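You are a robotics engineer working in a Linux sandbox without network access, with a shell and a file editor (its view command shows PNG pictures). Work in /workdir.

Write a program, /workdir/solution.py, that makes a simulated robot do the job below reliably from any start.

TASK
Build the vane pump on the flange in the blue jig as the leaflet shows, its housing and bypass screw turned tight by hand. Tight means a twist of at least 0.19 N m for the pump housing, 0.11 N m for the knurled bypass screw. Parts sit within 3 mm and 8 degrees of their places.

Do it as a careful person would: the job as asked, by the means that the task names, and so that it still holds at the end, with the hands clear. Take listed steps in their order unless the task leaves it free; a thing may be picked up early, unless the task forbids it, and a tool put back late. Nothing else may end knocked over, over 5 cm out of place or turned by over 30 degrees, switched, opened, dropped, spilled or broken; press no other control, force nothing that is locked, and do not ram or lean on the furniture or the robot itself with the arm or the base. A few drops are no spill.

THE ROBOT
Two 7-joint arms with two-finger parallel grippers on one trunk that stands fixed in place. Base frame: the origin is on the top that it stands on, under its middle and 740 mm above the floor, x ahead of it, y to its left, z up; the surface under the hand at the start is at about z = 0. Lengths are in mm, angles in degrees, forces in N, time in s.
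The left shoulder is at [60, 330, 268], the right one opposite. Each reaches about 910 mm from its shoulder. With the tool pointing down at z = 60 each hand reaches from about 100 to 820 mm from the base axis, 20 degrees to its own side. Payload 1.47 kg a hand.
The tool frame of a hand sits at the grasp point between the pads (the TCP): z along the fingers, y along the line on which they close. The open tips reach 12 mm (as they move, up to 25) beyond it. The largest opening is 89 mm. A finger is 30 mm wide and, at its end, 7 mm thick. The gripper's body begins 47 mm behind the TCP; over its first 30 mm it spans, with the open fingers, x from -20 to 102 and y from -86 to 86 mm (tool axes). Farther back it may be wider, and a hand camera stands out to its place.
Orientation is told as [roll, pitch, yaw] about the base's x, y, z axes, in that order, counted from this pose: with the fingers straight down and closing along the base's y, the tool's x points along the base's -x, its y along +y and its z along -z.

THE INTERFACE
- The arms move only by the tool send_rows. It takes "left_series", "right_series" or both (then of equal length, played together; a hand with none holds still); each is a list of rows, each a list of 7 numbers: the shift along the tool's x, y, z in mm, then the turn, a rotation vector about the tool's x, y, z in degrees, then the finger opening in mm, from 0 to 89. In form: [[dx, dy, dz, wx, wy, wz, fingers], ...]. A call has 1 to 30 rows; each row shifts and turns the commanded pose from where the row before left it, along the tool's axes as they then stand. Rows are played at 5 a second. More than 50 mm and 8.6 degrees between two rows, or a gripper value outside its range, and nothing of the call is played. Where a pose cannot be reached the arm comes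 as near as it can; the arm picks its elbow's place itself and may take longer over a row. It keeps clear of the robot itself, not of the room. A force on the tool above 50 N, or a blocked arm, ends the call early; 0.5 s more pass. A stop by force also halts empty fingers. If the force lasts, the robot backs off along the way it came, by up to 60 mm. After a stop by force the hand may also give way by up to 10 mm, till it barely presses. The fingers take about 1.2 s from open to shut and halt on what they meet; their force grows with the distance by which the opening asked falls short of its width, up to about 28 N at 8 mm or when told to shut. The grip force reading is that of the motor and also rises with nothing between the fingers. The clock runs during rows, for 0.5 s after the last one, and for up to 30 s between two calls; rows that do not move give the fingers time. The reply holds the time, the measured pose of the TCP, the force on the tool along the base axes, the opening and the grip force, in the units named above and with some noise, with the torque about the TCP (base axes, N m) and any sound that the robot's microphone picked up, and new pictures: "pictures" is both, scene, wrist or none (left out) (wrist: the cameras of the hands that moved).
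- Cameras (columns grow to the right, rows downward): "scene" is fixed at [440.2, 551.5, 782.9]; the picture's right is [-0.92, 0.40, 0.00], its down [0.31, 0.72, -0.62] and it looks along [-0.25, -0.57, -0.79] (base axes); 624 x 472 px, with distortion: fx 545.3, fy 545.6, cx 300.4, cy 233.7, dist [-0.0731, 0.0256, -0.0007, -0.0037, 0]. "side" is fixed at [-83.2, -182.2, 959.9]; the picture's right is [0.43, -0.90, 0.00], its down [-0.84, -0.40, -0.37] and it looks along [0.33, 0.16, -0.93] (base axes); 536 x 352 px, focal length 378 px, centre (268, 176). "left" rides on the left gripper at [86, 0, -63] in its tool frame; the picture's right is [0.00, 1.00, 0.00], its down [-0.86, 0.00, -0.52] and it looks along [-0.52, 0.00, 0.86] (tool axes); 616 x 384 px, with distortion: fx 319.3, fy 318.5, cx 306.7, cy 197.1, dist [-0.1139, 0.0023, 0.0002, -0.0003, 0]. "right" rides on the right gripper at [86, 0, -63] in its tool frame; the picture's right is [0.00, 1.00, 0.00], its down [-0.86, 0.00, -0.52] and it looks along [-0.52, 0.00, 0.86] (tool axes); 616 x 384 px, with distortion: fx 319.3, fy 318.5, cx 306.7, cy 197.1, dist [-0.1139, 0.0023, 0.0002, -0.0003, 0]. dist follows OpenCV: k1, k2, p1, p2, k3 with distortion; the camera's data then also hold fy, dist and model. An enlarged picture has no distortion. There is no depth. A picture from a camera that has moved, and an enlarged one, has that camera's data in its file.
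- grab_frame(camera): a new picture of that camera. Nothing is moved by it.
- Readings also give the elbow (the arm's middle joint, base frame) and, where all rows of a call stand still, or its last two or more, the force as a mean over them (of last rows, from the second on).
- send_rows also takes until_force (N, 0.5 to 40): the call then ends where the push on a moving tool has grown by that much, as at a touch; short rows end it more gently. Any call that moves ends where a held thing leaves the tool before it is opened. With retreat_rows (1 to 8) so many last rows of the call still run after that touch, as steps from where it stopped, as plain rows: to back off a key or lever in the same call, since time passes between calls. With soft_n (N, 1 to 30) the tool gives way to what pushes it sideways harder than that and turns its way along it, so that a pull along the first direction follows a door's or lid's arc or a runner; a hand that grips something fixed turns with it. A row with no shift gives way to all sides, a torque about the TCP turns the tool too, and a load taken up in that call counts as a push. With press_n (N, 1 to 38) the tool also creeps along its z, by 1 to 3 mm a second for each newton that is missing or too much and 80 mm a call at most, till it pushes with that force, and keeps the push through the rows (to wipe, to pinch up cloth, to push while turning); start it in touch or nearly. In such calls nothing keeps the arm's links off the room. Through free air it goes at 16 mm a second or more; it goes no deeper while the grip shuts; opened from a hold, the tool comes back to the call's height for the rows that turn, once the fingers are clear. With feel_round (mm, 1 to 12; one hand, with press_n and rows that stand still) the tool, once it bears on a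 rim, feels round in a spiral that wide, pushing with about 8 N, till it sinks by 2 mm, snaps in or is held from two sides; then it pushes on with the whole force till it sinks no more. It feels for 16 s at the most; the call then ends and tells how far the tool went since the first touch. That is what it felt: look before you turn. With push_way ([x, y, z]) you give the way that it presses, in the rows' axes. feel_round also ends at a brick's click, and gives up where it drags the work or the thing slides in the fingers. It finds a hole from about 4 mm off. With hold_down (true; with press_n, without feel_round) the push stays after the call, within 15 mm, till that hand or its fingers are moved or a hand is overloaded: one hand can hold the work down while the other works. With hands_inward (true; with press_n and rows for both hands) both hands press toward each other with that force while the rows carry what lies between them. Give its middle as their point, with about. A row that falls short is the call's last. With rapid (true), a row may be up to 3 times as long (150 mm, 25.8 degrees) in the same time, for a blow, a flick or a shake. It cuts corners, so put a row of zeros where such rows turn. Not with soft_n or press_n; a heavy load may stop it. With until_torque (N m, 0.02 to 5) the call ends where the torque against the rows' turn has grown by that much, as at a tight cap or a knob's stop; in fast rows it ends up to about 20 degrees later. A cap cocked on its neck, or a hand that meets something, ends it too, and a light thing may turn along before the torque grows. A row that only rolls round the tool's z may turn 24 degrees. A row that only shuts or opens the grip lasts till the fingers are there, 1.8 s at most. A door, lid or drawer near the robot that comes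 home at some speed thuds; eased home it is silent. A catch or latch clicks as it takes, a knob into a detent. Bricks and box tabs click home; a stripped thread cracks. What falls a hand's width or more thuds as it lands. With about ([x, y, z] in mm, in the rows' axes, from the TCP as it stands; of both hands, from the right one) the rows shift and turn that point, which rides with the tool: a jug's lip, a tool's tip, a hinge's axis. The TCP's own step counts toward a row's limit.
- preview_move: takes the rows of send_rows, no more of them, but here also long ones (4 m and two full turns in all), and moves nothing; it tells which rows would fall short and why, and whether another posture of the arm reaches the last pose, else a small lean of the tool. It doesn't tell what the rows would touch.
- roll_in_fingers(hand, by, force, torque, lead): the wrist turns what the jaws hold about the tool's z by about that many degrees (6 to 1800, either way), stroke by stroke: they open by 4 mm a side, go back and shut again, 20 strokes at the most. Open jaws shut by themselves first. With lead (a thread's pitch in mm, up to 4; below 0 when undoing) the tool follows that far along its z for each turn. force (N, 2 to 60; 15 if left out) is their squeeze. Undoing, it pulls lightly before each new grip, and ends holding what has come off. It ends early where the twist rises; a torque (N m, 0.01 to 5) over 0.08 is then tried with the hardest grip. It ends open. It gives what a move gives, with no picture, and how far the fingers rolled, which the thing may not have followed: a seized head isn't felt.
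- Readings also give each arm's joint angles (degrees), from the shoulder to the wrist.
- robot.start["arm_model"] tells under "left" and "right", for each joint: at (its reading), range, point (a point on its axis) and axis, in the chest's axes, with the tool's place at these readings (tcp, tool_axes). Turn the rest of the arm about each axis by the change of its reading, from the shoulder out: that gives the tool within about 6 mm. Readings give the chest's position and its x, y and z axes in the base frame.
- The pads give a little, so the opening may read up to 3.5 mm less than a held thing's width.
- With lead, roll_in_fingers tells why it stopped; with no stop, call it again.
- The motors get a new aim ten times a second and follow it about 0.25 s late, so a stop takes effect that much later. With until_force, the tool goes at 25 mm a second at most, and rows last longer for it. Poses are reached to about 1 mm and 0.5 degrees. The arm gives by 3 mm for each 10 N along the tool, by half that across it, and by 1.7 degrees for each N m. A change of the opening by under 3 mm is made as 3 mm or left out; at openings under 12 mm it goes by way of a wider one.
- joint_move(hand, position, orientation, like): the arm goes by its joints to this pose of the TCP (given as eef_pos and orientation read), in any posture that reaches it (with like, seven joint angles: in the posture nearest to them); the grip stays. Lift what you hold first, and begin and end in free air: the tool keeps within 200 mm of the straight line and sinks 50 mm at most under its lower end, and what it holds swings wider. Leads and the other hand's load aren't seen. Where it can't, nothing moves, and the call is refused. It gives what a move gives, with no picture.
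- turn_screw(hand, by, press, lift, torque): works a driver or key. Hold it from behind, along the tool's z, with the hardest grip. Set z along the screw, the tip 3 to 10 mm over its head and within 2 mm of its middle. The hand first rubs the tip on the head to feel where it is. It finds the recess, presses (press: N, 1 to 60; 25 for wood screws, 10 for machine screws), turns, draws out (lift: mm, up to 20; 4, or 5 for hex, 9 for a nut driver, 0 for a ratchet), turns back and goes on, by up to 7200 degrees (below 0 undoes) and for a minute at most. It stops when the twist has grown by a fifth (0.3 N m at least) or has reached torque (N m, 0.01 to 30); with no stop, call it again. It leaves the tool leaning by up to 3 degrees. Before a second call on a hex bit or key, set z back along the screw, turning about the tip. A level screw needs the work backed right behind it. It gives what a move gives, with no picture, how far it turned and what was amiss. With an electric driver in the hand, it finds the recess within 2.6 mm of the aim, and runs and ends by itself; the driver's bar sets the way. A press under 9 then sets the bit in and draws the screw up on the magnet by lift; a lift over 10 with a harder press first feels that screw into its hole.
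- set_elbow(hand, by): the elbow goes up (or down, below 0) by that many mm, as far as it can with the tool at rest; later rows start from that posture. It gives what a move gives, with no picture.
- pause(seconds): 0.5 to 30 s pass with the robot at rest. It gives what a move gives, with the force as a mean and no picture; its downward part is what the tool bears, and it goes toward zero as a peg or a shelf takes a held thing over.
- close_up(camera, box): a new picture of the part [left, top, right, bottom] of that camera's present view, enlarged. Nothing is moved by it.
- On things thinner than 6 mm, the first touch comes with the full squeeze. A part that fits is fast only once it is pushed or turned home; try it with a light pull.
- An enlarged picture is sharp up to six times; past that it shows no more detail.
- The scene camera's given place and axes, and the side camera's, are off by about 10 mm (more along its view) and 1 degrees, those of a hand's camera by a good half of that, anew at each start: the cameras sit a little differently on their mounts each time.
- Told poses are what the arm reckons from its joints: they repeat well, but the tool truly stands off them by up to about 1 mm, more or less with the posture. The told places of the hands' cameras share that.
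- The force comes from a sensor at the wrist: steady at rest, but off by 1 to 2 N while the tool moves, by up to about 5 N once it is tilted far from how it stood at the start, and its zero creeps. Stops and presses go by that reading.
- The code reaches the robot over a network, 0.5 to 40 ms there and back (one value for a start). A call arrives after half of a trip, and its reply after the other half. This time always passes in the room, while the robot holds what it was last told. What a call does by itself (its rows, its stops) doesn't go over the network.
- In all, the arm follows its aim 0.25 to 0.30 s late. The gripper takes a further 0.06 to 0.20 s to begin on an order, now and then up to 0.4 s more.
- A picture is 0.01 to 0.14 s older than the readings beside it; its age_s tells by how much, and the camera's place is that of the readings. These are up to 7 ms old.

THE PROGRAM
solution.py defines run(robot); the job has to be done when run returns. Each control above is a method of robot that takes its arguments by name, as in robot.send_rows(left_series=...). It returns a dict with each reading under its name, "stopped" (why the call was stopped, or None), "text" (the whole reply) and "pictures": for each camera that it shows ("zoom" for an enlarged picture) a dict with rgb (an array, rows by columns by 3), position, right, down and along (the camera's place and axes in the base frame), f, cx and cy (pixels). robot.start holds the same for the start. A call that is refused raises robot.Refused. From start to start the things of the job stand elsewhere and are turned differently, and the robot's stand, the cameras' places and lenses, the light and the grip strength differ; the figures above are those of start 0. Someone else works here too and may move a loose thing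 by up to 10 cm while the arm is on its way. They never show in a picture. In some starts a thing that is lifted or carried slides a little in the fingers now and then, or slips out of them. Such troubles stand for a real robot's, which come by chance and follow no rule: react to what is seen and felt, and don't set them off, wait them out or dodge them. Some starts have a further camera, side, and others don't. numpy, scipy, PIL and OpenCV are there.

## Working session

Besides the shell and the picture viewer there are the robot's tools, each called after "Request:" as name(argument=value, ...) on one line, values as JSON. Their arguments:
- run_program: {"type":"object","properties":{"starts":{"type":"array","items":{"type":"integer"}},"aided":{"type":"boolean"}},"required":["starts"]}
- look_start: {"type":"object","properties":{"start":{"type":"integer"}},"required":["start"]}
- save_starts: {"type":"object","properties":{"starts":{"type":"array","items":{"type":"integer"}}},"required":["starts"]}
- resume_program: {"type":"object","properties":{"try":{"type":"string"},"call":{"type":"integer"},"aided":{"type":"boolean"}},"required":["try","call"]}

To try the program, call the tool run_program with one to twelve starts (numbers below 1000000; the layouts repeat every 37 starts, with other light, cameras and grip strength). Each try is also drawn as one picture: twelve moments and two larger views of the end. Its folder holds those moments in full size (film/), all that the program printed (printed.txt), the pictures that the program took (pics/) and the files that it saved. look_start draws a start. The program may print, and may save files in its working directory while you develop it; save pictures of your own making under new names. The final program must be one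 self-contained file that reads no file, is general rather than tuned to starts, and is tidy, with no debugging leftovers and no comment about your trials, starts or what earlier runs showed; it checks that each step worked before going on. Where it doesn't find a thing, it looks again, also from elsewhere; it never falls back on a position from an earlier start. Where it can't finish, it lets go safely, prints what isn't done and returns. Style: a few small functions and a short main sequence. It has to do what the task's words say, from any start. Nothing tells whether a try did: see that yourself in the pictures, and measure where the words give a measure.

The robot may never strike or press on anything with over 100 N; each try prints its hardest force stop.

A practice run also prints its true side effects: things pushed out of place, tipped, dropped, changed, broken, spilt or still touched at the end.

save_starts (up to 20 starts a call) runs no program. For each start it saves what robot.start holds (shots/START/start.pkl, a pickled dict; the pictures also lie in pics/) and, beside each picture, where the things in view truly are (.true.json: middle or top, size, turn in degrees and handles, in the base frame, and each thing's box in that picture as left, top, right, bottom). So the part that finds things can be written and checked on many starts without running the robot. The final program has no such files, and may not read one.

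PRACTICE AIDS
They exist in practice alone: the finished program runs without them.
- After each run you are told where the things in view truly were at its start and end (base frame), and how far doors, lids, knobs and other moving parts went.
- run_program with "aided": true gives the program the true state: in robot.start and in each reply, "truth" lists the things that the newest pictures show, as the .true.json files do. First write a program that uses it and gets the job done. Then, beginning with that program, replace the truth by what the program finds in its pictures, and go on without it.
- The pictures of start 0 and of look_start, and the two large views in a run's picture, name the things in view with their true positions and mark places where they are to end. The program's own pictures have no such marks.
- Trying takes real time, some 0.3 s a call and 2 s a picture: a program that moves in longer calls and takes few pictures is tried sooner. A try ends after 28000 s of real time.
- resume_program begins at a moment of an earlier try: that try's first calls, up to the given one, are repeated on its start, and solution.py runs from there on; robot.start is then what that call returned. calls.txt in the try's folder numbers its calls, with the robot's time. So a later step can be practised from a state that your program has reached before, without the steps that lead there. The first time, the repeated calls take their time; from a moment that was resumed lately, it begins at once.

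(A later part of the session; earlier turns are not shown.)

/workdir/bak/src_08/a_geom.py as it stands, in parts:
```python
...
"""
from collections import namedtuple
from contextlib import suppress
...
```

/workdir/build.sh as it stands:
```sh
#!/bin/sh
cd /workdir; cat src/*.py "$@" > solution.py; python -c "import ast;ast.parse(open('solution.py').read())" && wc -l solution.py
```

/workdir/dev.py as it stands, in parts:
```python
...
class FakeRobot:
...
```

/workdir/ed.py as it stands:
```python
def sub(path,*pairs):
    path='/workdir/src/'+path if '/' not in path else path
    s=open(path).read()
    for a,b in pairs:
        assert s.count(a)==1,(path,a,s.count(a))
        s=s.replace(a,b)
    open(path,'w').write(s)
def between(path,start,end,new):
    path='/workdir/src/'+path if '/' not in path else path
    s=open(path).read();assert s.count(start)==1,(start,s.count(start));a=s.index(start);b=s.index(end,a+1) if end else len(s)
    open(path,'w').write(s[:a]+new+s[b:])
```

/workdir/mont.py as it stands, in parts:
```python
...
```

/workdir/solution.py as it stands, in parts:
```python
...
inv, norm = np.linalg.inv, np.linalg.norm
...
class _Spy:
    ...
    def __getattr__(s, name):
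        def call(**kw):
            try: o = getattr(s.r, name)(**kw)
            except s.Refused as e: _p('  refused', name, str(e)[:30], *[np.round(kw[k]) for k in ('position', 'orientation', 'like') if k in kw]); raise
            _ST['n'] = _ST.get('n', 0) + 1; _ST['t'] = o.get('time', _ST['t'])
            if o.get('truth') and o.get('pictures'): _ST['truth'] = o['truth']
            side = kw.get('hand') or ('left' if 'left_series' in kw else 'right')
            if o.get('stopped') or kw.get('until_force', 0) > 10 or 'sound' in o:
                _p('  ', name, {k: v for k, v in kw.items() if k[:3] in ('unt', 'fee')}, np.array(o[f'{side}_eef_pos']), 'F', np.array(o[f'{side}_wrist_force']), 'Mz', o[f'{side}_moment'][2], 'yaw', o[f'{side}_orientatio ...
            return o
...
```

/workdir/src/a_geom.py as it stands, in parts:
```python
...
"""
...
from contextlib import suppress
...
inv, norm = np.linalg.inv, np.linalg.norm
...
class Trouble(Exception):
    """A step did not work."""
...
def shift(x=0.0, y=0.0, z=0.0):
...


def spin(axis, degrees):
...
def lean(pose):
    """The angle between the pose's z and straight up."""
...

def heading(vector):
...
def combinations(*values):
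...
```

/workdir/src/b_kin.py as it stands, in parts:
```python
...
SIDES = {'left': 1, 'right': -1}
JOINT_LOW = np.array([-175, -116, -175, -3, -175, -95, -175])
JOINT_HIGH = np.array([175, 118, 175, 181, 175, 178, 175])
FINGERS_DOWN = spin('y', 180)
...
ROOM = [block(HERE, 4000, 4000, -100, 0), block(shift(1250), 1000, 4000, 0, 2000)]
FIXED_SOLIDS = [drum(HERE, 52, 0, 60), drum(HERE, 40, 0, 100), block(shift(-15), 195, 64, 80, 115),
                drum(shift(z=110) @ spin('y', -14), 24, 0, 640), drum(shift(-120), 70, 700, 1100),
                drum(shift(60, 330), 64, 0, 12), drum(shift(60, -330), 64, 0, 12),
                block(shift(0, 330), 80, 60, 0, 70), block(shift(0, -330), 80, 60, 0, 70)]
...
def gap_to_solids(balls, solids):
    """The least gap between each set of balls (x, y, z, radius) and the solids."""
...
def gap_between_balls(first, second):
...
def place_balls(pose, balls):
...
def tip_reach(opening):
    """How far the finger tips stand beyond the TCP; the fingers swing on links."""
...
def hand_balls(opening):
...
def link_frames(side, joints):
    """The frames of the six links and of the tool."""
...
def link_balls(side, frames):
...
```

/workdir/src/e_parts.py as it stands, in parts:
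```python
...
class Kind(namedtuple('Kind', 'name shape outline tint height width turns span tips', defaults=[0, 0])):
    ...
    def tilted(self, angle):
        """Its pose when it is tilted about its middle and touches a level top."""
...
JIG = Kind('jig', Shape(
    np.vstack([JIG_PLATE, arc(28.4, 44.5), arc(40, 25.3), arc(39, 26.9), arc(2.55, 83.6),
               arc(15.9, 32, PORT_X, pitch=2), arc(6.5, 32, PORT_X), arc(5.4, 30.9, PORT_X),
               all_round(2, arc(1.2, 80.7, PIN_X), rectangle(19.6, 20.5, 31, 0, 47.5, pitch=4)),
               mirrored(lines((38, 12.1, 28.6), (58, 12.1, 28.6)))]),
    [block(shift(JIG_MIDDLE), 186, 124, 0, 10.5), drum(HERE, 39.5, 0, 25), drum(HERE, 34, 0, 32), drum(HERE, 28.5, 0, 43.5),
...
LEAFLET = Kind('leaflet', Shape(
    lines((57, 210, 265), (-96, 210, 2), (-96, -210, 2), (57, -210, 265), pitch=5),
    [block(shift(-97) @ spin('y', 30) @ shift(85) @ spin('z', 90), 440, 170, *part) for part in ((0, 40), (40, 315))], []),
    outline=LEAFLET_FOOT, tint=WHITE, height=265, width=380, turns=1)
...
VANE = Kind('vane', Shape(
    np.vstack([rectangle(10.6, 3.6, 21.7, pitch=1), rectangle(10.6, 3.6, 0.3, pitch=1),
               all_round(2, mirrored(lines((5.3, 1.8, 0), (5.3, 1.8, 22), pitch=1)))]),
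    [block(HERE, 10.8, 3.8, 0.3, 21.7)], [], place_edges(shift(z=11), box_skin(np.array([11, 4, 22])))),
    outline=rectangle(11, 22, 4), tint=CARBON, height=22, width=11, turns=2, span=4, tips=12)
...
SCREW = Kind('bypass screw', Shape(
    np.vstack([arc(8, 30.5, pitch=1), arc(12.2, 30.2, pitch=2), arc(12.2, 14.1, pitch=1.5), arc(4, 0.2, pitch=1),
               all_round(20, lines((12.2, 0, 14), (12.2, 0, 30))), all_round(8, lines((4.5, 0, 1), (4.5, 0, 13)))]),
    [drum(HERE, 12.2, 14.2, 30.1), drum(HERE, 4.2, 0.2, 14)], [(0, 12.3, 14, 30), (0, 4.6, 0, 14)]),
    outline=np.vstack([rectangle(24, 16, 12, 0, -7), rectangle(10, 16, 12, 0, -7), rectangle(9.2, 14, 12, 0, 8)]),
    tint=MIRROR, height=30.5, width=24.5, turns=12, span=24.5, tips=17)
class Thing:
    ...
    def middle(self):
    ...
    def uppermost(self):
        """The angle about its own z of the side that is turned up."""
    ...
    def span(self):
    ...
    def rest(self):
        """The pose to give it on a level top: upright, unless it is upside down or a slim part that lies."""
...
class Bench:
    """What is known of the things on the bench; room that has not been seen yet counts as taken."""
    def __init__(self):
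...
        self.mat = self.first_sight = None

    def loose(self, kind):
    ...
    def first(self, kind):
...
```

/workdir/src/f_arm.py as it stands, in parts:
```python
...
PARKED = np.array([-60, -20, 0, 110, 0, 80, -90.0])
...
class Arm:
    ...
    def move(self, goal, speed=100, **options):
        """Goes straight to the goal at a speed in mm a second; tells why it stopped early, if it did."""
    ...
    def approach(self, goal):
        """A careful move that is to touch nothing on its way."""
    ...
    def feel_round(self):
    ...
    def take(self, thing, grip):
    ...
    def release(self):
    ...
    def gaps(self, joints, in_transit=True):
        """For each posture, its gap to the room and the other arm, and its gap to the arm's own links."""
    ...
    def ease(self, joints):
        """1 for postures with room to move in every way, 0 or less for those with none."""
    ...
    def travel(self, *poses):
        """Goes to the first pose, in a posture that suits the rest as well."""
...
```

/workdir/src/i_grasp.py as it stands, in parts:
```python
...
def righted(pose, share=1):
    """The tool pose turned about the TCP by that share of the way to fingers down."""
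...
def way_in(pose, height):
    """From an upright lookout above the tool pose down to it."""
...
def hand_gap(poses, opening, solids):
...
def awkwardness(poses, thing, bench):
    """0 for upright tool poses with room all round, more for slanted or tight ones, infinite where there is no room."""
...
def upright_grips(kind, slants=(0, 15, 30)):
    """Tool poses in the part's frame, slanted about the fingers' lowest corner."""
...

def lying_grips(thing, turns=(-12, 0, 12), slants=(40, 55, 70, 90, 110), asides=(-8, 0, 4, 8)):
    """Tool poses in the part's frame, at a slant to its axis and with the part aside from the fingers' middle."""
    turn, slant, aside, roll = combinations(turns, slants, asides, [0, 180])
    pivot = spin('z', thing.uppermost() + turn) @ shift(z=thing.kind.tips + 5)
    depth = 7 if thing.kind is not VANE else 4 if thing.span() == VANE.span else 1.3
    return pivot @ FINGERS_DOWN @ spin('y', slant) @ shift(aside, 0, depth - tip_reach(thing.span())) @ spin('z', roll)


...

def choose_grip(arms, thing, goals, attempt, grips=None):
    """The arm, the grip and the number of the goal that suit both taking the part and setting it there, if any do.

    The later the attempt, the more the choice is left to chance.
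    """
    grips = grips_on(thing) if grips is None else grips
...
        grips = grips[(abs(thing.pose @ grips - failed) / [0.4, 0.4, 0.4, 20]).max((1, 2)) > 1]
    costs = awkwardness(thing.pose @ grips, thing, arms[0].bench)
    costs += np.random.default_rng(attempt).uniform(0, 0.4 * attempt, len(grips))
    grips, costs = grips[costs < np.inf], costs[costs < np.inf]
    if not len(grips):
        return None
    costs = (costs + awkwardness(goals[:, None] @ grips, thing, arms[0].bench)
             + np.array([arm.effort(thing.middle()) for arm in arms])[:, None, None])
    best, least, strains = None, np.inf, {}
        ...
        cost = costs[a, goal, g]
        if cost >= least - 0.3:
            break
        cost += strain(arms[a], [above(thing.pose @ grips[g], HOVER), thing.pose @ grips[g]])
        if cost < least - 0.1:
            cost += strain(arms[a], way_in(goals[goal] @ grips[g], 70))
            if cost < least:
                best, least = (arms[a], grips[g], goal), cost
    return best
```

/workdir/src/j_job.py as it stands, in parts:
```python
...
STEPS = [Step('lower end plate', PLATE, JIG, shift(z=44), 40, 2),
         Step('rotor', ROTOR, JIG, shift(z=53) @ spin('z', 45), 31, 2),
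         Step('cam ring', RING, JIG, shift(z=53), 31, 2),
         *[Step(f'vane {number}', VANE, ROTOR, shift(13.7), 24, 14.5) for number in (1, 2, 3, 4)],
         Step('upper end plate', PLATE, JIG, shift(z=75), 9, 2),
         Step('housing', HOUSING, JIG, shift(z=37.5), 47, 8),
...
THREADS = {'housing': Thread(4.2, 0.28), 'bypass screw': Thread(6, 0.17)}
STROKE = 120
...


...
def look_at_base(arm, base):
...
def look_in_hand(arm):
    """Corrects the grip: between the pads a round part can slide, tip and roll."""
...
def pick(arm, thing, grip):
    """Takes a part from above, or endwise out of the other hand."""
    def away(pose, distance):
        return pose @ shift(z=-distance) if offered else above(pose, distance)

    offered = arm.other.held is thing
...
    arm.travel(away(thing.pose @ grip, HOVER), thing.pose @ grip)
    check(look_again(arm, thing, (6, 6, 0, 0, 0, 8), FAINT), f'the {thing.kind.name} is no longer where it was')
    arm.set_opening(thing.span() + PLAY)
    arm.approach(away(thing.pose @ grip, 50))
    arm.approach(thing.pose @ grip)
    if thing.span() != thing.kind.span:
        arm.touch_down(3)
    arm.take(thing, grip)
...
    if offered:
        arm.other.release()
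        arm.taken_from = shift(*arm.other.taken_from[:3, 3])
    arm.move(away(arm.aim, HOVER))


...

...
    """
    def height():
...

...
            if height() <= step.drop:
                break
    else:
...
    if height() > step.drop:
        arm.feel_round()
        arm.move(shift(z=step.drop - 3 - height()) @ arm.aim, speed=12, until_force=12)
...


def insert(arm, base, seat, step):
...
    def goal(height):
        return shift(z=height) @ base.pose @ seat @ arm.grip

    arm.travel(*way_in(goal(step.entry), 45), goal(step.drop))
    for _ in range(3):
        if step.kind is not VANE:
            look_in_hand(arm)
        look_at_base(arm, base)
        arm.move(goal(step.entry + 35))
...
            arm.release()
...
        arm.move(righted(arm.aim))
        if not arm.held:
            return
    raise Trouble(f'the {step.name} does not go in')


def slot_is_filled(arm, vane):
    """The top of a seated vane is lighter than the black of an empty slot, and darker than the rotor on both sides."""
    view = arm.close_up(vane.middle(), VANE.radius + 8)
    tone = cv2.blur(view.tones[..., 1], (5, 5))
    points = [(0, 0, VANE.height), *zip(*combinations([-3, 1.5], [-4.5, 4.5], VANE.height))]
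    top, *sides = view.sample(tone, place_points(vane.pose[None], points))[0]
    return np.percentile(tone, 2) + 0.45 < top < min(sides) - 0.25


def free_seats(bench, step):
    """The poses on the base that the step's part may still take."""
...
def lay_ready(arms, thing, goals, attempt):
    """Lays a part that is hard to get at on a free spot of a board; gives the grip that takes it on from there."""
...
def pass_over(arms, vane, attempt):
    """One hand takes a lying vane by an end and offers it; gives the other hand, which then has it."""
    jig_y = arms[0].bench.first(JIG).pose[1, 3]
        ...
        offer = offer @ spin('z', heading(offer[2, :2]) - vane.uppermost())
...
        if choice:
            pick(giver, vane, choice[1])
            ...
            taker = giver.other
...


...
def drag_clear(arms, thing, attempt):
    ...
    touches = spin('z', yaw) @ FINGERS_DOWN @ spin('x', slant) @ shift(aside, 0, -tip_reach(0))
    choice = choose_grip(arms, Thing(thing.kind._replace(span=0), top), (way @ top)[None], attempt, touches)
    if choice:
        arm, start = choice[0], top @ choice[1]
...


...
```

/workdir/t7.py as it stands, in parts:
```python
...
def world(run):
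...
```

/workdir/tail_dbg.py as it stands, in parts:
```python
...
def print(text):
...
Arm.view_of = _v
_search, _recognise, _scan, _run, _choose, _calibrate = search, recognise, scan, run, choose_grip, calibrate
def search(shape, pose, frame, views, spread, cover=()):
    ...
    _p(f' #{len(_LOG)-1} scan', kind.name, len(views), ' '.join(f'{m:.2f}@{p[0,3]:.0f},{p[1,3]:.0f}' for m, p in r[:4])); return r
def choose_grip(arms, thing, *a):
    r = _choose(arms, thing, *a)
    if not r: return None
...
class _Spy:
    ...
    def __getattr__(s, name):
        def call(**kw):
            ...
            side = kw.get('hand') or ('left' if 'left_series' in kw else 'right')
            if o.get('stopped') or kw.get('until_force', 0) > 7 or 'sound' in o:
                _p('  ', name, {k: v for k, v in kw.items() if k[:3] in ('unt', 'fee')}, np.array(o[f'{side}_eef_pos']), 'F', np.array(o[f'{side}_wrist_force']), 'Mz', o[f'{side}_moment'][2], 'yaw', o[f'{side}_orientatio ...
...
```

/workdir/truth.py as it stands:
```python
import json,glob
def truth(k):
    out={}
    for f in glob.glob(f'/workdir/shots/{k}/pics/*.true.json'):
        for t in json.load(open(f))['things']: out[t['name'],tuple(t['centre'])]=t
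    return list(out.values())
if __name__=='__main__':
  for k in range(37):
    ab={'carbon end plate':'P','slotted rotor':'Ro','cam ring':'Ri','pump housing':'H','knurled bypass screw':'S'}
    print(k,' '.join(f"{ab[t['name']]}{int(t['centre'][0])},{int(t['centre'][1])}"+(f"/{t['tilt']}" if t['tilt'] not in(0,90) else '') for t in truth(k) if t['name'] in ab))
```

```bash
cd /workdir && python - <<'EOF'
from ed import *
sub('src/a_geom.py',("from collections import namedtuple","from collections import deque, namedtuple"))
sub('src/e_parts.py',("self.things, self.bins, self.barred = [], [], []\n        self.mat = self.first_sight = None","self.things, self.bins, self.failed_grips = [], [], deque(maxlen=4)\n        self.mat = self.first_sight = None"))
sub('src/i_grasp.py',("""    for barred in arms[0].bench.barred:
        grips = grips[(abs(thing.pose @ grips - barred)""","""    for failed in arms[0].bench.failed_grips:
        grips = grips[(abs(thing.pose @ grips - failed)"""))
sub('src/j_job.py',("""    offered = arm.other.held is thing
""","""    offered = arm.other.held is thing
    arm.bench.failed_grips.append(thing.pose @ grip)
"""),("""    arm.take(thing, grip)
""","""    arm.take(thing, grip)
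    arm.bench.failed_grips.pop()
"""))
between('src/j_job.py','def insert(','def slot_is_filled','''def lower(arm, seated, step):
    """Lowers the held part toward the seated tool pose and feels for the way in; tells whether it got deep enough.

    The screw sits too lightly between the finger tips to be rubbed round, so it is set down at one spot after another.
    """
    def height():
        return (arm.pose - seated)[2, 3]

    arm.approach(shift(z=step.entry + 5) @ seated)
    if step.kind is SCREW:
        for x, y in PROBES:
            arm.move(shift(x, y, step.entry + 3) @ seated)
            arm.move(shift(x, y, step.drop - 3) @ seated, speed=6, until_force=8)
            if height() <= step.drop:
                break
    else:
        arm.move(shift(z=step.drop - 3) @ seated, speed=12, until_force=12)
    if height() > step.drop:
        arm.feel_round()
        arm.move(shift(z=step.drop - 3 - height()) @ arm.aim, speed=12, until_force=12)
    return height() <= step.drop


def insert(arm, base, seat, step):
    """Sets the held part on its seat, lets go once it is deep enough and draws back to where the seat can be seen."""
    def goal(height):
        return shift(z=height) @ base.pose @ seat @ arm.grip

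    arm.travel(*way_in(goal(step.entry), 45), goal(step.drop))
    for _ in range(3):
        if step.kind is not VANE:
            look_in_hand(arm)
        look_at_base(arm, base)
        arm.move(goal(step.entry + 35))
        if lower(arm, goal(0), step):
            arm.release()
        arm.move(shift(z=(goal(step.entry + 45) - arm.aim)[2, 3]) @ arm.aim)
        arm.move(righted(arm.aim))
        if not arm.held:
            return
    raise Trouble(f'the {step.name} does not go in')


''')
sub('src/j_job.py',("STROKE = 120\n","STROKE = 120\nPROBES = (spin('z', 137.5 * np.arange(18)) @ shift(0.6 * np.sqrt(np.arange(18))))[:, :2, 3]\n"))
sub('tail_dbg.py' if False else '/workdir/tail_dbg.py',("kw.get('until_force', 0) > 10","kw.get('until_force', 0) > 7"))
EOF
cat > t38.py <<'EOF'
from dev import *
import re,collections
b=Bench();b.things=[Thing(LEAFLET,shift(900))];robot=FakeRobot(0);arms=[Arm(robot,s,b) for s in SIDES];arms[0].other,arms[1].other=arms[::-1]
for a in arms: a.joints=PARKED;a.width=30
C=collections.Counter()
for f in glob.glob('runs/03*/log.txt')+glob.glob('runs/027*/log.txt'):
    for l in open(f):
        if 'refused joint_move' in l:
            g=re.findall(r'\[([-\d. ]+)\]',l)
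            if len(g)==3: C[f[5:16],g[0],g[2],l.split('joint_move')[1][:14]]+=1
for (run,p,j,why),c in sorted(C.items()):
    if c>=3:
        p=np.array(p.split(),float);j=np.array(j.split(),float);a=min(arms,key=lambda a:norm(link_frames(a.side,j)[6][:3,3]-p))
        room,own=a.gaps(j[None],False);F=link_frames(a.side,j);L=link_balls(a.side,F)+[place_balls(F[6],hand_balls(30))]
        pr=min((gap_between_balls(L[i],L[k]),i,k) for i in (0,1) for k in (4,5,6))
        print(run,c,a.side[0],p.astype(int),j.astype(int),f'room {room[0]:.0f} own {own[0]:.0f} ease {a.ease(j[None])[0]:.2f} pair {pr[0]:.0f}',pr[1:],f'h4 {gap_between_balls(L[6],L[4]):.0f} trunk {gap_to_solids(np.vstack(L[1:]),FIXED_SOLIDS):.0f}')
EOF
python t38.py
```

```text
027_start0/ 3 l [-96 240 556] [ 140  -97   51  171   97  -29 -120] room 148 own -12 ease -0.85 pair -12 (1, 4) h4 57 trunk 148
027_start10 3 r [ 311 -247  143] [108  -6 -78 135 -17  85 101] room 146 own 67 ease 0.18 pair 153 (1, 4) h4 57 trunk 146
030_start27 12 l [-44 217 123] [ 98 -87  42 178  40  89 -72] room 146 own 15 ease 0.05 pair 15 (1, 4) h4 57 trunk 67
031_start21 4 l [-282  227  724] [  46 -106   36  142    9  -27  -45] room 116 own 67 ease -0.15 pair 128 (1, 4) h4 57 trunk 116
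032_start16 10 r [-313 -176  702] [  40 -106   40  140   10  -28  -46] room 116 own 67 ease -0.16 pair 131 (1, 4) h4 57 trunk 116
032_start27 3 l [-31 181 591] [126 -97  33 171  80 -27 -17] room 147 own 25 ease 0.11 pair 25 (1, 4) h4 57 trunk 143
032_start27 9 l [-44 217 123] [ 98 -87  42 178  40  89 -72] room 146 own 15 ease 0.05 pair 15 (1, 4) h4 57 trunk 67
032_start27 3 r [280 143 284] [  78  -13   -5  141   66   -1 -119] room 92 own 67 ease -0.05 pair 135 (1, 4) h4 57 trunk 146
033_start13 7 r [ 185 -292  145] [  72  -43  -32  163  155  -58 -112] room 146 own 19 ease 0.19 pair 19 (0, 6) h4 57 trunk 116
033_start16 3 r [-119 -715  599] [ -8 -56 -88  76  49 106  -8] room 150 own 67 ease 1.00 pair 214 (1, 4) h4 57 trunk 150
033_start2/ 13 r [ 106 -434  637] [ 55 -30 -28  42 -10 168 -84] room 147 own 24 ease 0.24 pair 149 (1, 6) h4 14 trunk 147
034_start14 8 r [ -87 -250  552] [ 86  38 157 100 -49 168  45] room 106 own 28 ease 0.47 pair 125 (1, 6) h4 18 trunk 106
034_start14 4 r [ -92 -341  508] [ 80 -33  92 135 -59 168 -42] room 146 own 21 ease 0.26 pair 67 (1, 6) h4 11 trunk 146
034_start14 4 r [ -92 -342  508] [ 81 -33  92 135 -59 168 -41] room 146 own 20 ease 0.24 pair 68 (1, 6) h4 10 trunk 146
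034_start14 4 r [ -92 -342  508] [ 81 -34  92 135 -59 168 -41] room 146 own 20 ease 0.24 pair 68 (1, 6) h4 10 trunk 146
034_start14 4 r [ -94 -339  507] [ 80 -34  93 136 -60 168 -42] room 146 own 21 ease 0.26 pair 67 (1, 6) h4 11 trunk 146
034_start14 3 r [ 356 -501  800] [-18  56 165   7  32 117  97] room 110 own 67 ease 0.06 pair 203 (1, 4) h4 57 trunk 151
034_start14 4 r [-135 -337  509] [ 77  -8 128 118 -56 168 -41] room 146 own 20 ease 0.24 pair 92 (1, 6) h4 10 trunk 146
034_start22 5 l [-37 273 129] [107 -40  22 167  20  88   3] room 70 own 30 ease 0.56 pair 30 (1, 6) h4 57 trunk 35
034_start22 18 l [-56 279 126] [ 134  -29   15  162 -171  -49  165] room 148 own 12 ease -0.05 pair 12 (0, 6) h4 57 trunk 32
034_start22 19 l [-57 275 126] [ 132  -28   15  161 -171  -49  165] room 148 own 16 ease 0.07 pair 16 (1, 6) h4 57 trunk 35
034_start22 3 r [-57 286 126] [ -33  -72   95   79   69   88 -119] room 9 own 67 ease 0.04 pair 211 (1, 4) h4 57 trunk 21
034_start22 12 r [-57 287 126] [ -33  -72   95   78   70   88 -119] room 15 own 67 ease 0.24 pair 212 (1, 4) h4 57 trunk 23
034_start22 3 r [-57 288 126] [ -34  -72   95   78   69   88 -119] room 5 own 67 ease -0.10 pair 212 (1, 4) h4 57 trunk 17
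034_start22 3 r [-58 286 126] [ -33  -72   95   79   70   88 -119] room 9 own 67 ease 0.04 pair 211 (1, 4) h4 57 trunk 21
034_start23 5 l [-59 348 744] [  65 -106   21  160   22  -39   52] room 122 own 67 ease -0.10 pair 86 (1, 4) h4 57 trunk 122
```

```bash
cd /workdir && sed -i 's/JOINT_HIGH = np.array(\[175, 118, 175, 181, 175, 178, 175\])/JOINT_HIGH = np.array([175, 118, 175, 181, 175, 168, 175])/' src/b_kin.py && cat > t39.py <<'EOF'
import t7
from dev import *
import dev
log=[]
def pk(arm,thing,g): log.append(f'RELAY {arm.side[0]} t{180-lean(g):.0f}');arm.th=thing
def sd(s,p): s.th.pose=p
Arm.set_down=sd;dev.pick=pk
for run in eval(sys.argv[1]):
    b,arms=t7.world(run);log.clear()
    if not b.loose(SCREW): print(run,'-');continue
    for step in STEPS[:-1]:
        if b.loose(step.kind) and any(t.kind is step.base for t in b.things):
            t=b.loose(step.kind)[0];t.pose,t.fitted=(b.first(step.base).pose@free_seats(b,step))[0],True
    step=STEPS[-1];t=b.loose(SCREW)[0];goals=shift(z=step.drop)@b.first(JIG).pose@free_seats(b,step);t0=time.time()
    if len(sys.argv)>2: t.pose=shift(*t.middle()[:2],t.middle()[2]-12.2)@SCREW.tilted(180)
    c=choose_grip(arms,t,goals,0) or lay_ready(arms,t,goals,0)
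    print(run,*log,c and f'{c[0].side[0]} t{180-lean(c[1]):.0f} a{inv(c[1]@shift(z=0))[0]@[0,0,22,1]:.0f}',f'{time.time()-t0:.0f}s',end='; ',flush=True)
EOF
(timeout 550 python t39.py "range(0,37,2)" > /tmp/a.txt 2>&1 &  timeout 550 python t39.py "range(1,37,2)" > /tmp/b.txt 2>&1; wait); cat /tmp/a.txt /tmp/b.txt
```

```text
Traceback (most recent call last):
  File "/workdir/t39.py", line 9, in <module>
    b,arms=t7.world(run);log.clear()
           ~~~~~~~~^^^^^
  File "/workdir/t7.py", line 6, in world
    v=View(robot.start['pictures']['scene']);m,spot=scan([v],[],JIG,[0])[0];c=(spot@shift(JIG_MIDDLE))[:2,3];c={0:(250,13),15:(300,-5),10:(300,-60),17:(300,-25)}.get(run,c)
                                                    ~~~~^^^^^^^^^^^^^^^^
  File "/workdir/src/g_find.py", line 89, in scan
    peaks = (merit == ndimage.maximum_filter(merit, 15)) & (merit > 0.2) & (gap_at(points, [area]) < 0)
                                                                            ~~~~~~^^^^^^^^^^^^^^^^
  File "/workdir/src/b_kin.py", line 59, in gap_at
    return gap_to_solids(np.insert(points, 3, 0, axis=-1)[..., None, :], solids)
  File "/workdir/src/b_kin.py", line 49, in gap_to_solids
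    beyond = abs(place_points(inv(solid.pose), balls[..., :3])) - solid.half
                                  ^^^^^^^^^^
AttributeError: 'list' object has no attribute 'pose'
Traceback (most recent call last):
  File "/workdir/t39.py", line 9, in <module>
    b,arms=t7.world(run);log.clear()
           ~~~~~~~~^^^^^
  File "/workdir/t7.py", line 6, in world
    v=View(robot.start['pictures']['scene']);m,spot=scan([v],[],JIG,[0])[0];c=(spot@shift(JIG_MIDDLE))[:2,3];c={0:(250,13),15:(300,-5),10:(300,-60),17:(300,-25)}.get(run,c)
                                                    ~~~~^^^^^^^^^^^^^^^^
  File "/workdir/src/g_find.py", line 89, in scan
    peaks = (merit == ndimage.maximum_filter(merit, 15)) & (merit > 0.2) & (gap_at(points, [area]) < 0)
                                                                            ~~~~~~^^^^^^^^^^^^^^^^
  File "/workdir/src/b_kin.py", line 59, in gap_at
    return gap_to_solids(np.insert(points, 3, 0, axis=-1)[..., None, :], solids)
  File "/workdir/src/b_kin.py", line 49, in gap_to_solids
    beyond = abs(place_points(inv(solid.pose), balls[..., :3])) - solid.half
                                  ^^^^^^^^^^
AttributeError: 'list' object has no attribute 'pose'
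```

```bash
cd /workdir && timeout 500 python t39.py "[23,2,5,14]" up
```

```text
Traceback (most recent call last):
  File "/workdir/t39.py", line 9, in <module>
    b,arms=t7.world(run);log.clear()
           ~~~~~~~~^^^^^
  File "/workdir/t7.py", line 6, in world
    v=View(robot.start['pictures']['scene']);m,spot=scan([v],[],JIG,[0])[0];c=(spot@shift(JIG_MIDDLE))[:2,3];c={0:(250,13),15:(300,-5),10:(300,-60),17:(300,-25)}.get(run,c)
                                                    ~~~~^^^^^^^^^^^^^^^^
  File "/workdir/src/g_find.py", line 89, in scan
    peaks = (merit == ndimage.maximum_filter(merit, 15)) & (merit > 0.2) & (gap_at(points, [area]) < 0)
                                                                            ~~~~~~^^^^^^^^^^^^^^^^
  File "/workdir/src/b_kin.py", line 59, in gap_at
    return gap_to_solids(np.insert(points, 3, 0, axis=-1)[..., None, :], solids)
  File "/workdir/src/b_kin.py", line 49, in gap_to_solids
    beyond = abs(place_points(inv(solid.pose), balls[..., :3])) - solid.half
                                  ^^^^^^^^^^
AttributeError: 'list' object has no attribute 'pose'
```

```bash
cd /workdir && sed -i 's/scan(\[v\],\[\],JIG,\[0\])/scan([v],[],JIG,block(shift(280),200,600,-9,99),[0])/; s/c={0:(250,13),15:(300,-5),10:(300,-60),17:(300,-25)}.get(run,c)/c={0:(250,13),15:(250,-37),10:(300,-137),17:(300,-37)}.get(run,c);c=np.round((np.array(c)-[0,12.6])\/50)*50+[0,12.6]/' t7.py; (timeout 550 python t39.py "range(0,37,2)" > /tmp/a.txt 2>&1 &  timeout 550 python t39.py "range(1,37,2)" > /tmp/b.txt 2>&1; wait); tail -5 /tmp/a.txt /tmp/b.txt
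```

```text
tail: option used in invalid context -- 5
```

```bash
cd /workdir && timeout 500 python t39.py "[23,2,5,14]" up 2>&1 | tail -5
```

```text
23 None 17s; 2 None 14s; 5 None 16s; 14 None 18s; 
```

```bash
cd /workdir; cat /tmp/a.txt; echo; cat /tmp/b.txt; echo; cat > t40.py <<'EOF'
import t7
from dev import *
b,arms=t7.world(23);t=b.loose(SCREW)[0];t.pose=shift(280,-320)@SCREW.tilted(180)
for sl in (120,130,135,145):
  for a in (-8,0,4,8):
    g=lying_grips(t,0,sl,a);P=shift(280,-320,.5)@t.rest()
    print(sl,a,hand_gap(t.pose@g,24.5,ROOM),hand_gap(P@g,24.5,ROOM),awkwardness(t.pose@g,t,b),awkwardness(P@g,t,b))
EOF
python t40.py
```

```text
0 RELAY r t90 r t70 a0 3s; 2 r t70 a0 1s; 4 RELAY r t90 l t40 a-8 1s; 6 RELAY r t90 r t70 a0 2s; 8 r t70 a0 1s; 10 None 24s; 12 r t40 a-8 0s; 14 r t40 a-8 0s; 16 r t40 a-8 0s; 18 r t40 a-8 0s; 20 r t70 a0 1s; 22 r t70 a0 1s; 24 r t40 a-8 0s; 26 r t40 a-8 0s; 28 r t70 a0 1s; 30 r t40 a-8 0s; 32 r t40 a-8 0s; 34 r t40 a-8 0s; 36 r t40 a-8 0s; 
1 r t70 a0 1s; 3 r t70 a0 1s; 5 r t40 a-8 0s; 7 r t40 a-8 0s; 9 r t70 a0 1s; 11 r t40 a-8 0s; 13 r t40 a-8 0s; 15 r t40 a-8 1s; 17 None 2s; 19 r t70 a-4 1s; 21 r t40 a-8 0s; 23 r t40 a-8 0s; 25 r t40 a-8 0s; 27 r t40 a-8 0s; 29 r t40 a-8 0s; 31 r t40 a-8 0s; 33 r t40 a-8 0s; 35 r t40 a-8 0s; 
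120 -8 [-40.37  -0.21] [-3.78 -3.78] [ inf 3.46] [inf inf]
120 0 [-47.3   -7.14] [0.22 0.22] [inf inf] [2.19 2.19]
120 4 [-50.77 -10.61] [2.22 2.22] [inf inf] [1.59 1.59]
120 8 [-54.23 -14.07] [4.22 4.22] [inf inf] [1.21 1.21]
130 -8 [-17.14  -0.31] [-6.29 -6.29] [ inf 3.12] [inf inf]
130 0 [-23.27  -6.44] [-1.14 -1.14] [inf inf] [inf inf]
130 4 [-26.33  -9.51] [1.43 1.43] [inf inf] [2.16 2.81]
130 8 [-29.4  -12.57] [4. 4.] [inf inf] [1.6  1.98]
135 -8 [-5.44 -0.3 ] [ -7.37 -12.5 ] [ inf 2.93] [inf inf]
135 0 [-11.09  -5.96] [-1.71 -6.84] [inf inf] [inf inf]
135 4 [-13.92  -8.79] [ 1.12 -4.01] [inf inf] [2.44  inf]
135 8 [-16.75 -11.62] [ 3.95 -1.19] [inf inf] [1.79  inf]
145 -8 [-0.16 -0.16] [ -9.14 -37.67] [2.51 2.51] [inf inf]
145 0 [-4.75 -4.75] [ -2.59 -31.12] [inf inf] [inf inf]
145 4 [-7.04 -7.04] [  0.69 -27.84] [inf inf] [2.95  inf]
145 8 [-9.34 -9.34] [  3.97 -24.57] [inf inf] [2.14  inf]
```

```bash
cd /workdir && python - <<'EOF'
from ed import *
between('src/i_grasp.py','def lying_grips','def choose_grip','''def lying_grips(thing, turns, slants, asides, depth):
    """Tool poses in the part's frame, at a slant to its axis, with the part aside from the fingers' middle and so deep."""
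    turn, slant, aside, roll = combinations(turns, slants, asides, [0, 180])
    pivot = spin('z', thing.uppermost() + turn) @ shift(z=thing.kind.tips + 5)
    return pivot @ FINGERS_DOWN @ spin('y', slant) @ shift(aside, 0, depth - tip_reach(thing.span())) @ spin('z', roll)


def grips_on(thing):
    """Sets of grips for the part as it stands or lies, the firmest set first."""
    if lean(thing.pose) < 45:
        return [upright_grips(thing.kind)]
    if lean(thing.pose) > 135:
        return [lying_grips(thing, np.arange(0, 360, 30), [125, 140], [0, 2, 4], depth) for depth in (0, -2)]
    return [lying_grips(thing, [-12, 0, 12], [40, 55, 70, 90, 110], [-8, 0, 5, 8, 10], depth) for depth in (7, 4)]


''')
sub('src/i_grasp.py',("def choose_grip(arms, thing, goals, attempt, grips=None):","def choose_among(grips, arms, thing, goals, attempt):"),("    grips = grips_on(thing) if grips is None else grips\n",""),
("""    return best
""","""    return best


def choose_grip(arms, thing, goals, attempt):
    return next(filter(None, (choose_among(grips, arms, thing, goals, attempt) for grips in grips_on(thing))), None)
"""))
sub('src/j_job.py',("        choice = choose_grip([giver], vane, offer[None], attempt, lying_grips(vane, 0, [75, 90], 11))\n        if choice:",
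"        grips = lying_grips(vane, 0, [75, 90], 11, 4 if vane.span() == VANE.span else 1.3)\n        if choice := choose_among(grips, [giver], vane, offer[None], attempt):"),
("    choice = choose_grip(arms, Thing(thing.kind._replace(span=0), top), (way @ top)[None], attempt, touches)\n    if choice:",
"    if choice := choose_among(touches, arms, Thing(thing.kind._replace(span=0), top), (way @ top)[None], attempt):"))
sub('/workdir/tail_dbg.py',("run, choose_grip, calibrate","run, choose_among, calibrate"),("def choose_grip(arms, thing, *a):\n    r = _choose(arms, thing, *a)","def choose_among(grips, arms, thing, *a):\n    r = _choose(grips, arms, thing, *a)"))
EOF
cat > t40.py <<'EOF'
import t7
from dev import *
b,arms=t7.world(23);t=b.loose(SCREW)[0];t.pose=shift(280,-320)@SCREW.tilted(180)
for sl in (115,120,125,130,135,140,145):
  for d in (2,1,0,-1,-2):
    P=shift(280,-320,.5)@t.rest();ok=[a for a in range(-6,9) for g in [lying_grips(t,0,sl,a,d)] if (awkwardness(t.pose@g,t,b)+awkwardness(P@g,t,b)).min()<99]
    if ok: print(sl,d,ok,end='; ')
EOF
python t40.py; sed -i 's/a{inv(c\[1\]@shift(z=0))\[0\]@\[0,0,22,1\]:.0f}/a{inv(c[1])[0]@[0,0,22,1]:.0f} d{tip_reach(24.5)-inv(c[1])[2]@[0,0,22,1]:.0f}/' t39.py; timeout 500 python t39.py "[0,4,6,10,2,12]"; timeout 500 python t39.py "[23,2]" up
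```

```text
115 2 [-6]; 115 1 [-6, -5]; 115 0 [-6, -5]; 115 -1 [-6, -5, -4]; 115 -2 [-6, -5, -4]; 120 2 [-6, -5]; 120 1 [-6, -5, -4]; 120 0 [-6, -5, -4]; 120 -1 [-6, -5, -4, -3]; 120 -2 [-6, -5, -4, -3]; 125 2 [-6, -5, -4]; 125 1 [-6, -5, -4]; 125 0 [-6, -5, -4, -3]; 125 -1 [-6, -5, -4, -3, -2]; 125 -2 [-6, -5, -4, -3, -2]; 130 1 [-4, -3]; 130 0 [-5, -4, -3, -2]; 130 -1 [-6, -5, -4, -3, -2, -1]; 130 -2 [-6, -5, -4, -3, -2, -1, 0]; 135 -2 [-6]; 140 2 [-2]; 140 1 [-3, -2, -1]; 140 0 [-3, -2, -1, 0, 1]; 140 -1 [-4, -3, -2, -1, 0, 1, 2]; 140 -2 [-5, -4, -3, -2, -1, 0, 1, 2, 3]; 145 2 [-1, 0]; 145 1 [-1, 0, 1]; 145 0 [-2, -1, 0, 1, 2]; 145 -1 [-3, -2, -1, 0, 1, 2, 3, 4]; 145 -2 [-3, -2, -1, 0, 1, 2, 3, 4, 5]; 0 r t55 a8 d4 1s; 4 RELAY r t90 l t40 a-8 d7 2s; 6 r t55 a-8 d4 2s; 10 None 35s; 2 r t70 a0 d7 1s; 12 r t40 a-8 d7 1s; 23 RELAY r t140 l t40 a-8 d7 3s; 2 RELAY r t140 r t70 a0 d7 2s; 
```

```bash
cd /workdir && python - <<'EOF'
from ed import *
sub('src/i_grasp.py',("[lying_grips(thing, np.arange(0, 360, 30), [125, 140], [0, 2, 4], depth) for depth in (0, -2)]","[lying_grips(thing, np.arange(0, 360, 30), [120, 140], [-5, -2], 1.5)]"))
EOF
cat > t41.py <<'EOF'
import t7
from dev import *
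b,arms=t7.world(10)
for t in b.things: print(t.kind.name,t.middle().round(),round(heading(t.pose[:3,0])),end='; ')
EOF
python t41.py; echo; grep "GRIP bypass\|recognise bypass\|calibrate" runs/027_start10/log.txt | cut -c1-150; timeout 500 python t39.py "[23,2]" up
```

```text
jig [ 300. -120.   42.] -90; end plate [414. 165.   4.] -133; rotor [126. -54.  11.] -106; cam ring [ 93. 127.  11.] 29; end plate [439. -81.   4.] -150; housing [ 371. -322.   43.] -95; bypass screw [ 468. -389.   12.] 114; kitting board [ 299. -335.    4.] -6; rack [ 299. -335.    4.] -6; vane [ 252. -270.   19.] -6; vane [ 247. -309.   19.] -6; vane [ 243. -349.   19.] -6; vane [ 239. -389.   19.] -6; kitting board [290. 100.   4.] 0; 
[60|53|c28]  calibrate right [ 7.1  2.  -2.8  0.   0.1  0.2] [ 300.  -120.9] -89.9
[86|76|c39]  calibrate left [-4.6 -9.8  1.5 -0.3  0.5  0.2] [ 300.  -119.3] -89.9
[175|238|c75]  #17 recognise bypass screw 2 [ 468. -389.    0.] 0.50 [ 468.3 -390.2   12.3] lean 90 err [ 0.3 -1.2  0.3] yaw 0 tilt 90
[918|988|c462] GRIP bypass screw right slant 40 yaw -91
[918|988|c462] GRIP bypass screw right slant 90 yaw 24
[974|1042|c490]  #104 recognise bypass screw 2 [292.1 146.8   8. ] 0.45 [293.1 146.8  20.8] lean 90 err [1.1 0.8 0.8] yaw -1 tilt 90
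[974|1044|c490] GRIP bypass screw left slant 55 yaw 88
23 RELAY r t120 l t40 a-8 d7 3s; 2 RELAY r t120 r t70 a0 d7 2s; 
```

```bash
cd /workdir && ./build.sh && (python -m pyflakes solution.py || true) && ./build.sh tail_dbg.py && cp -r src bak/src_09
```

```text
1609 solution.py
1689 solution.py
python3.13: No module named pyflakes
```

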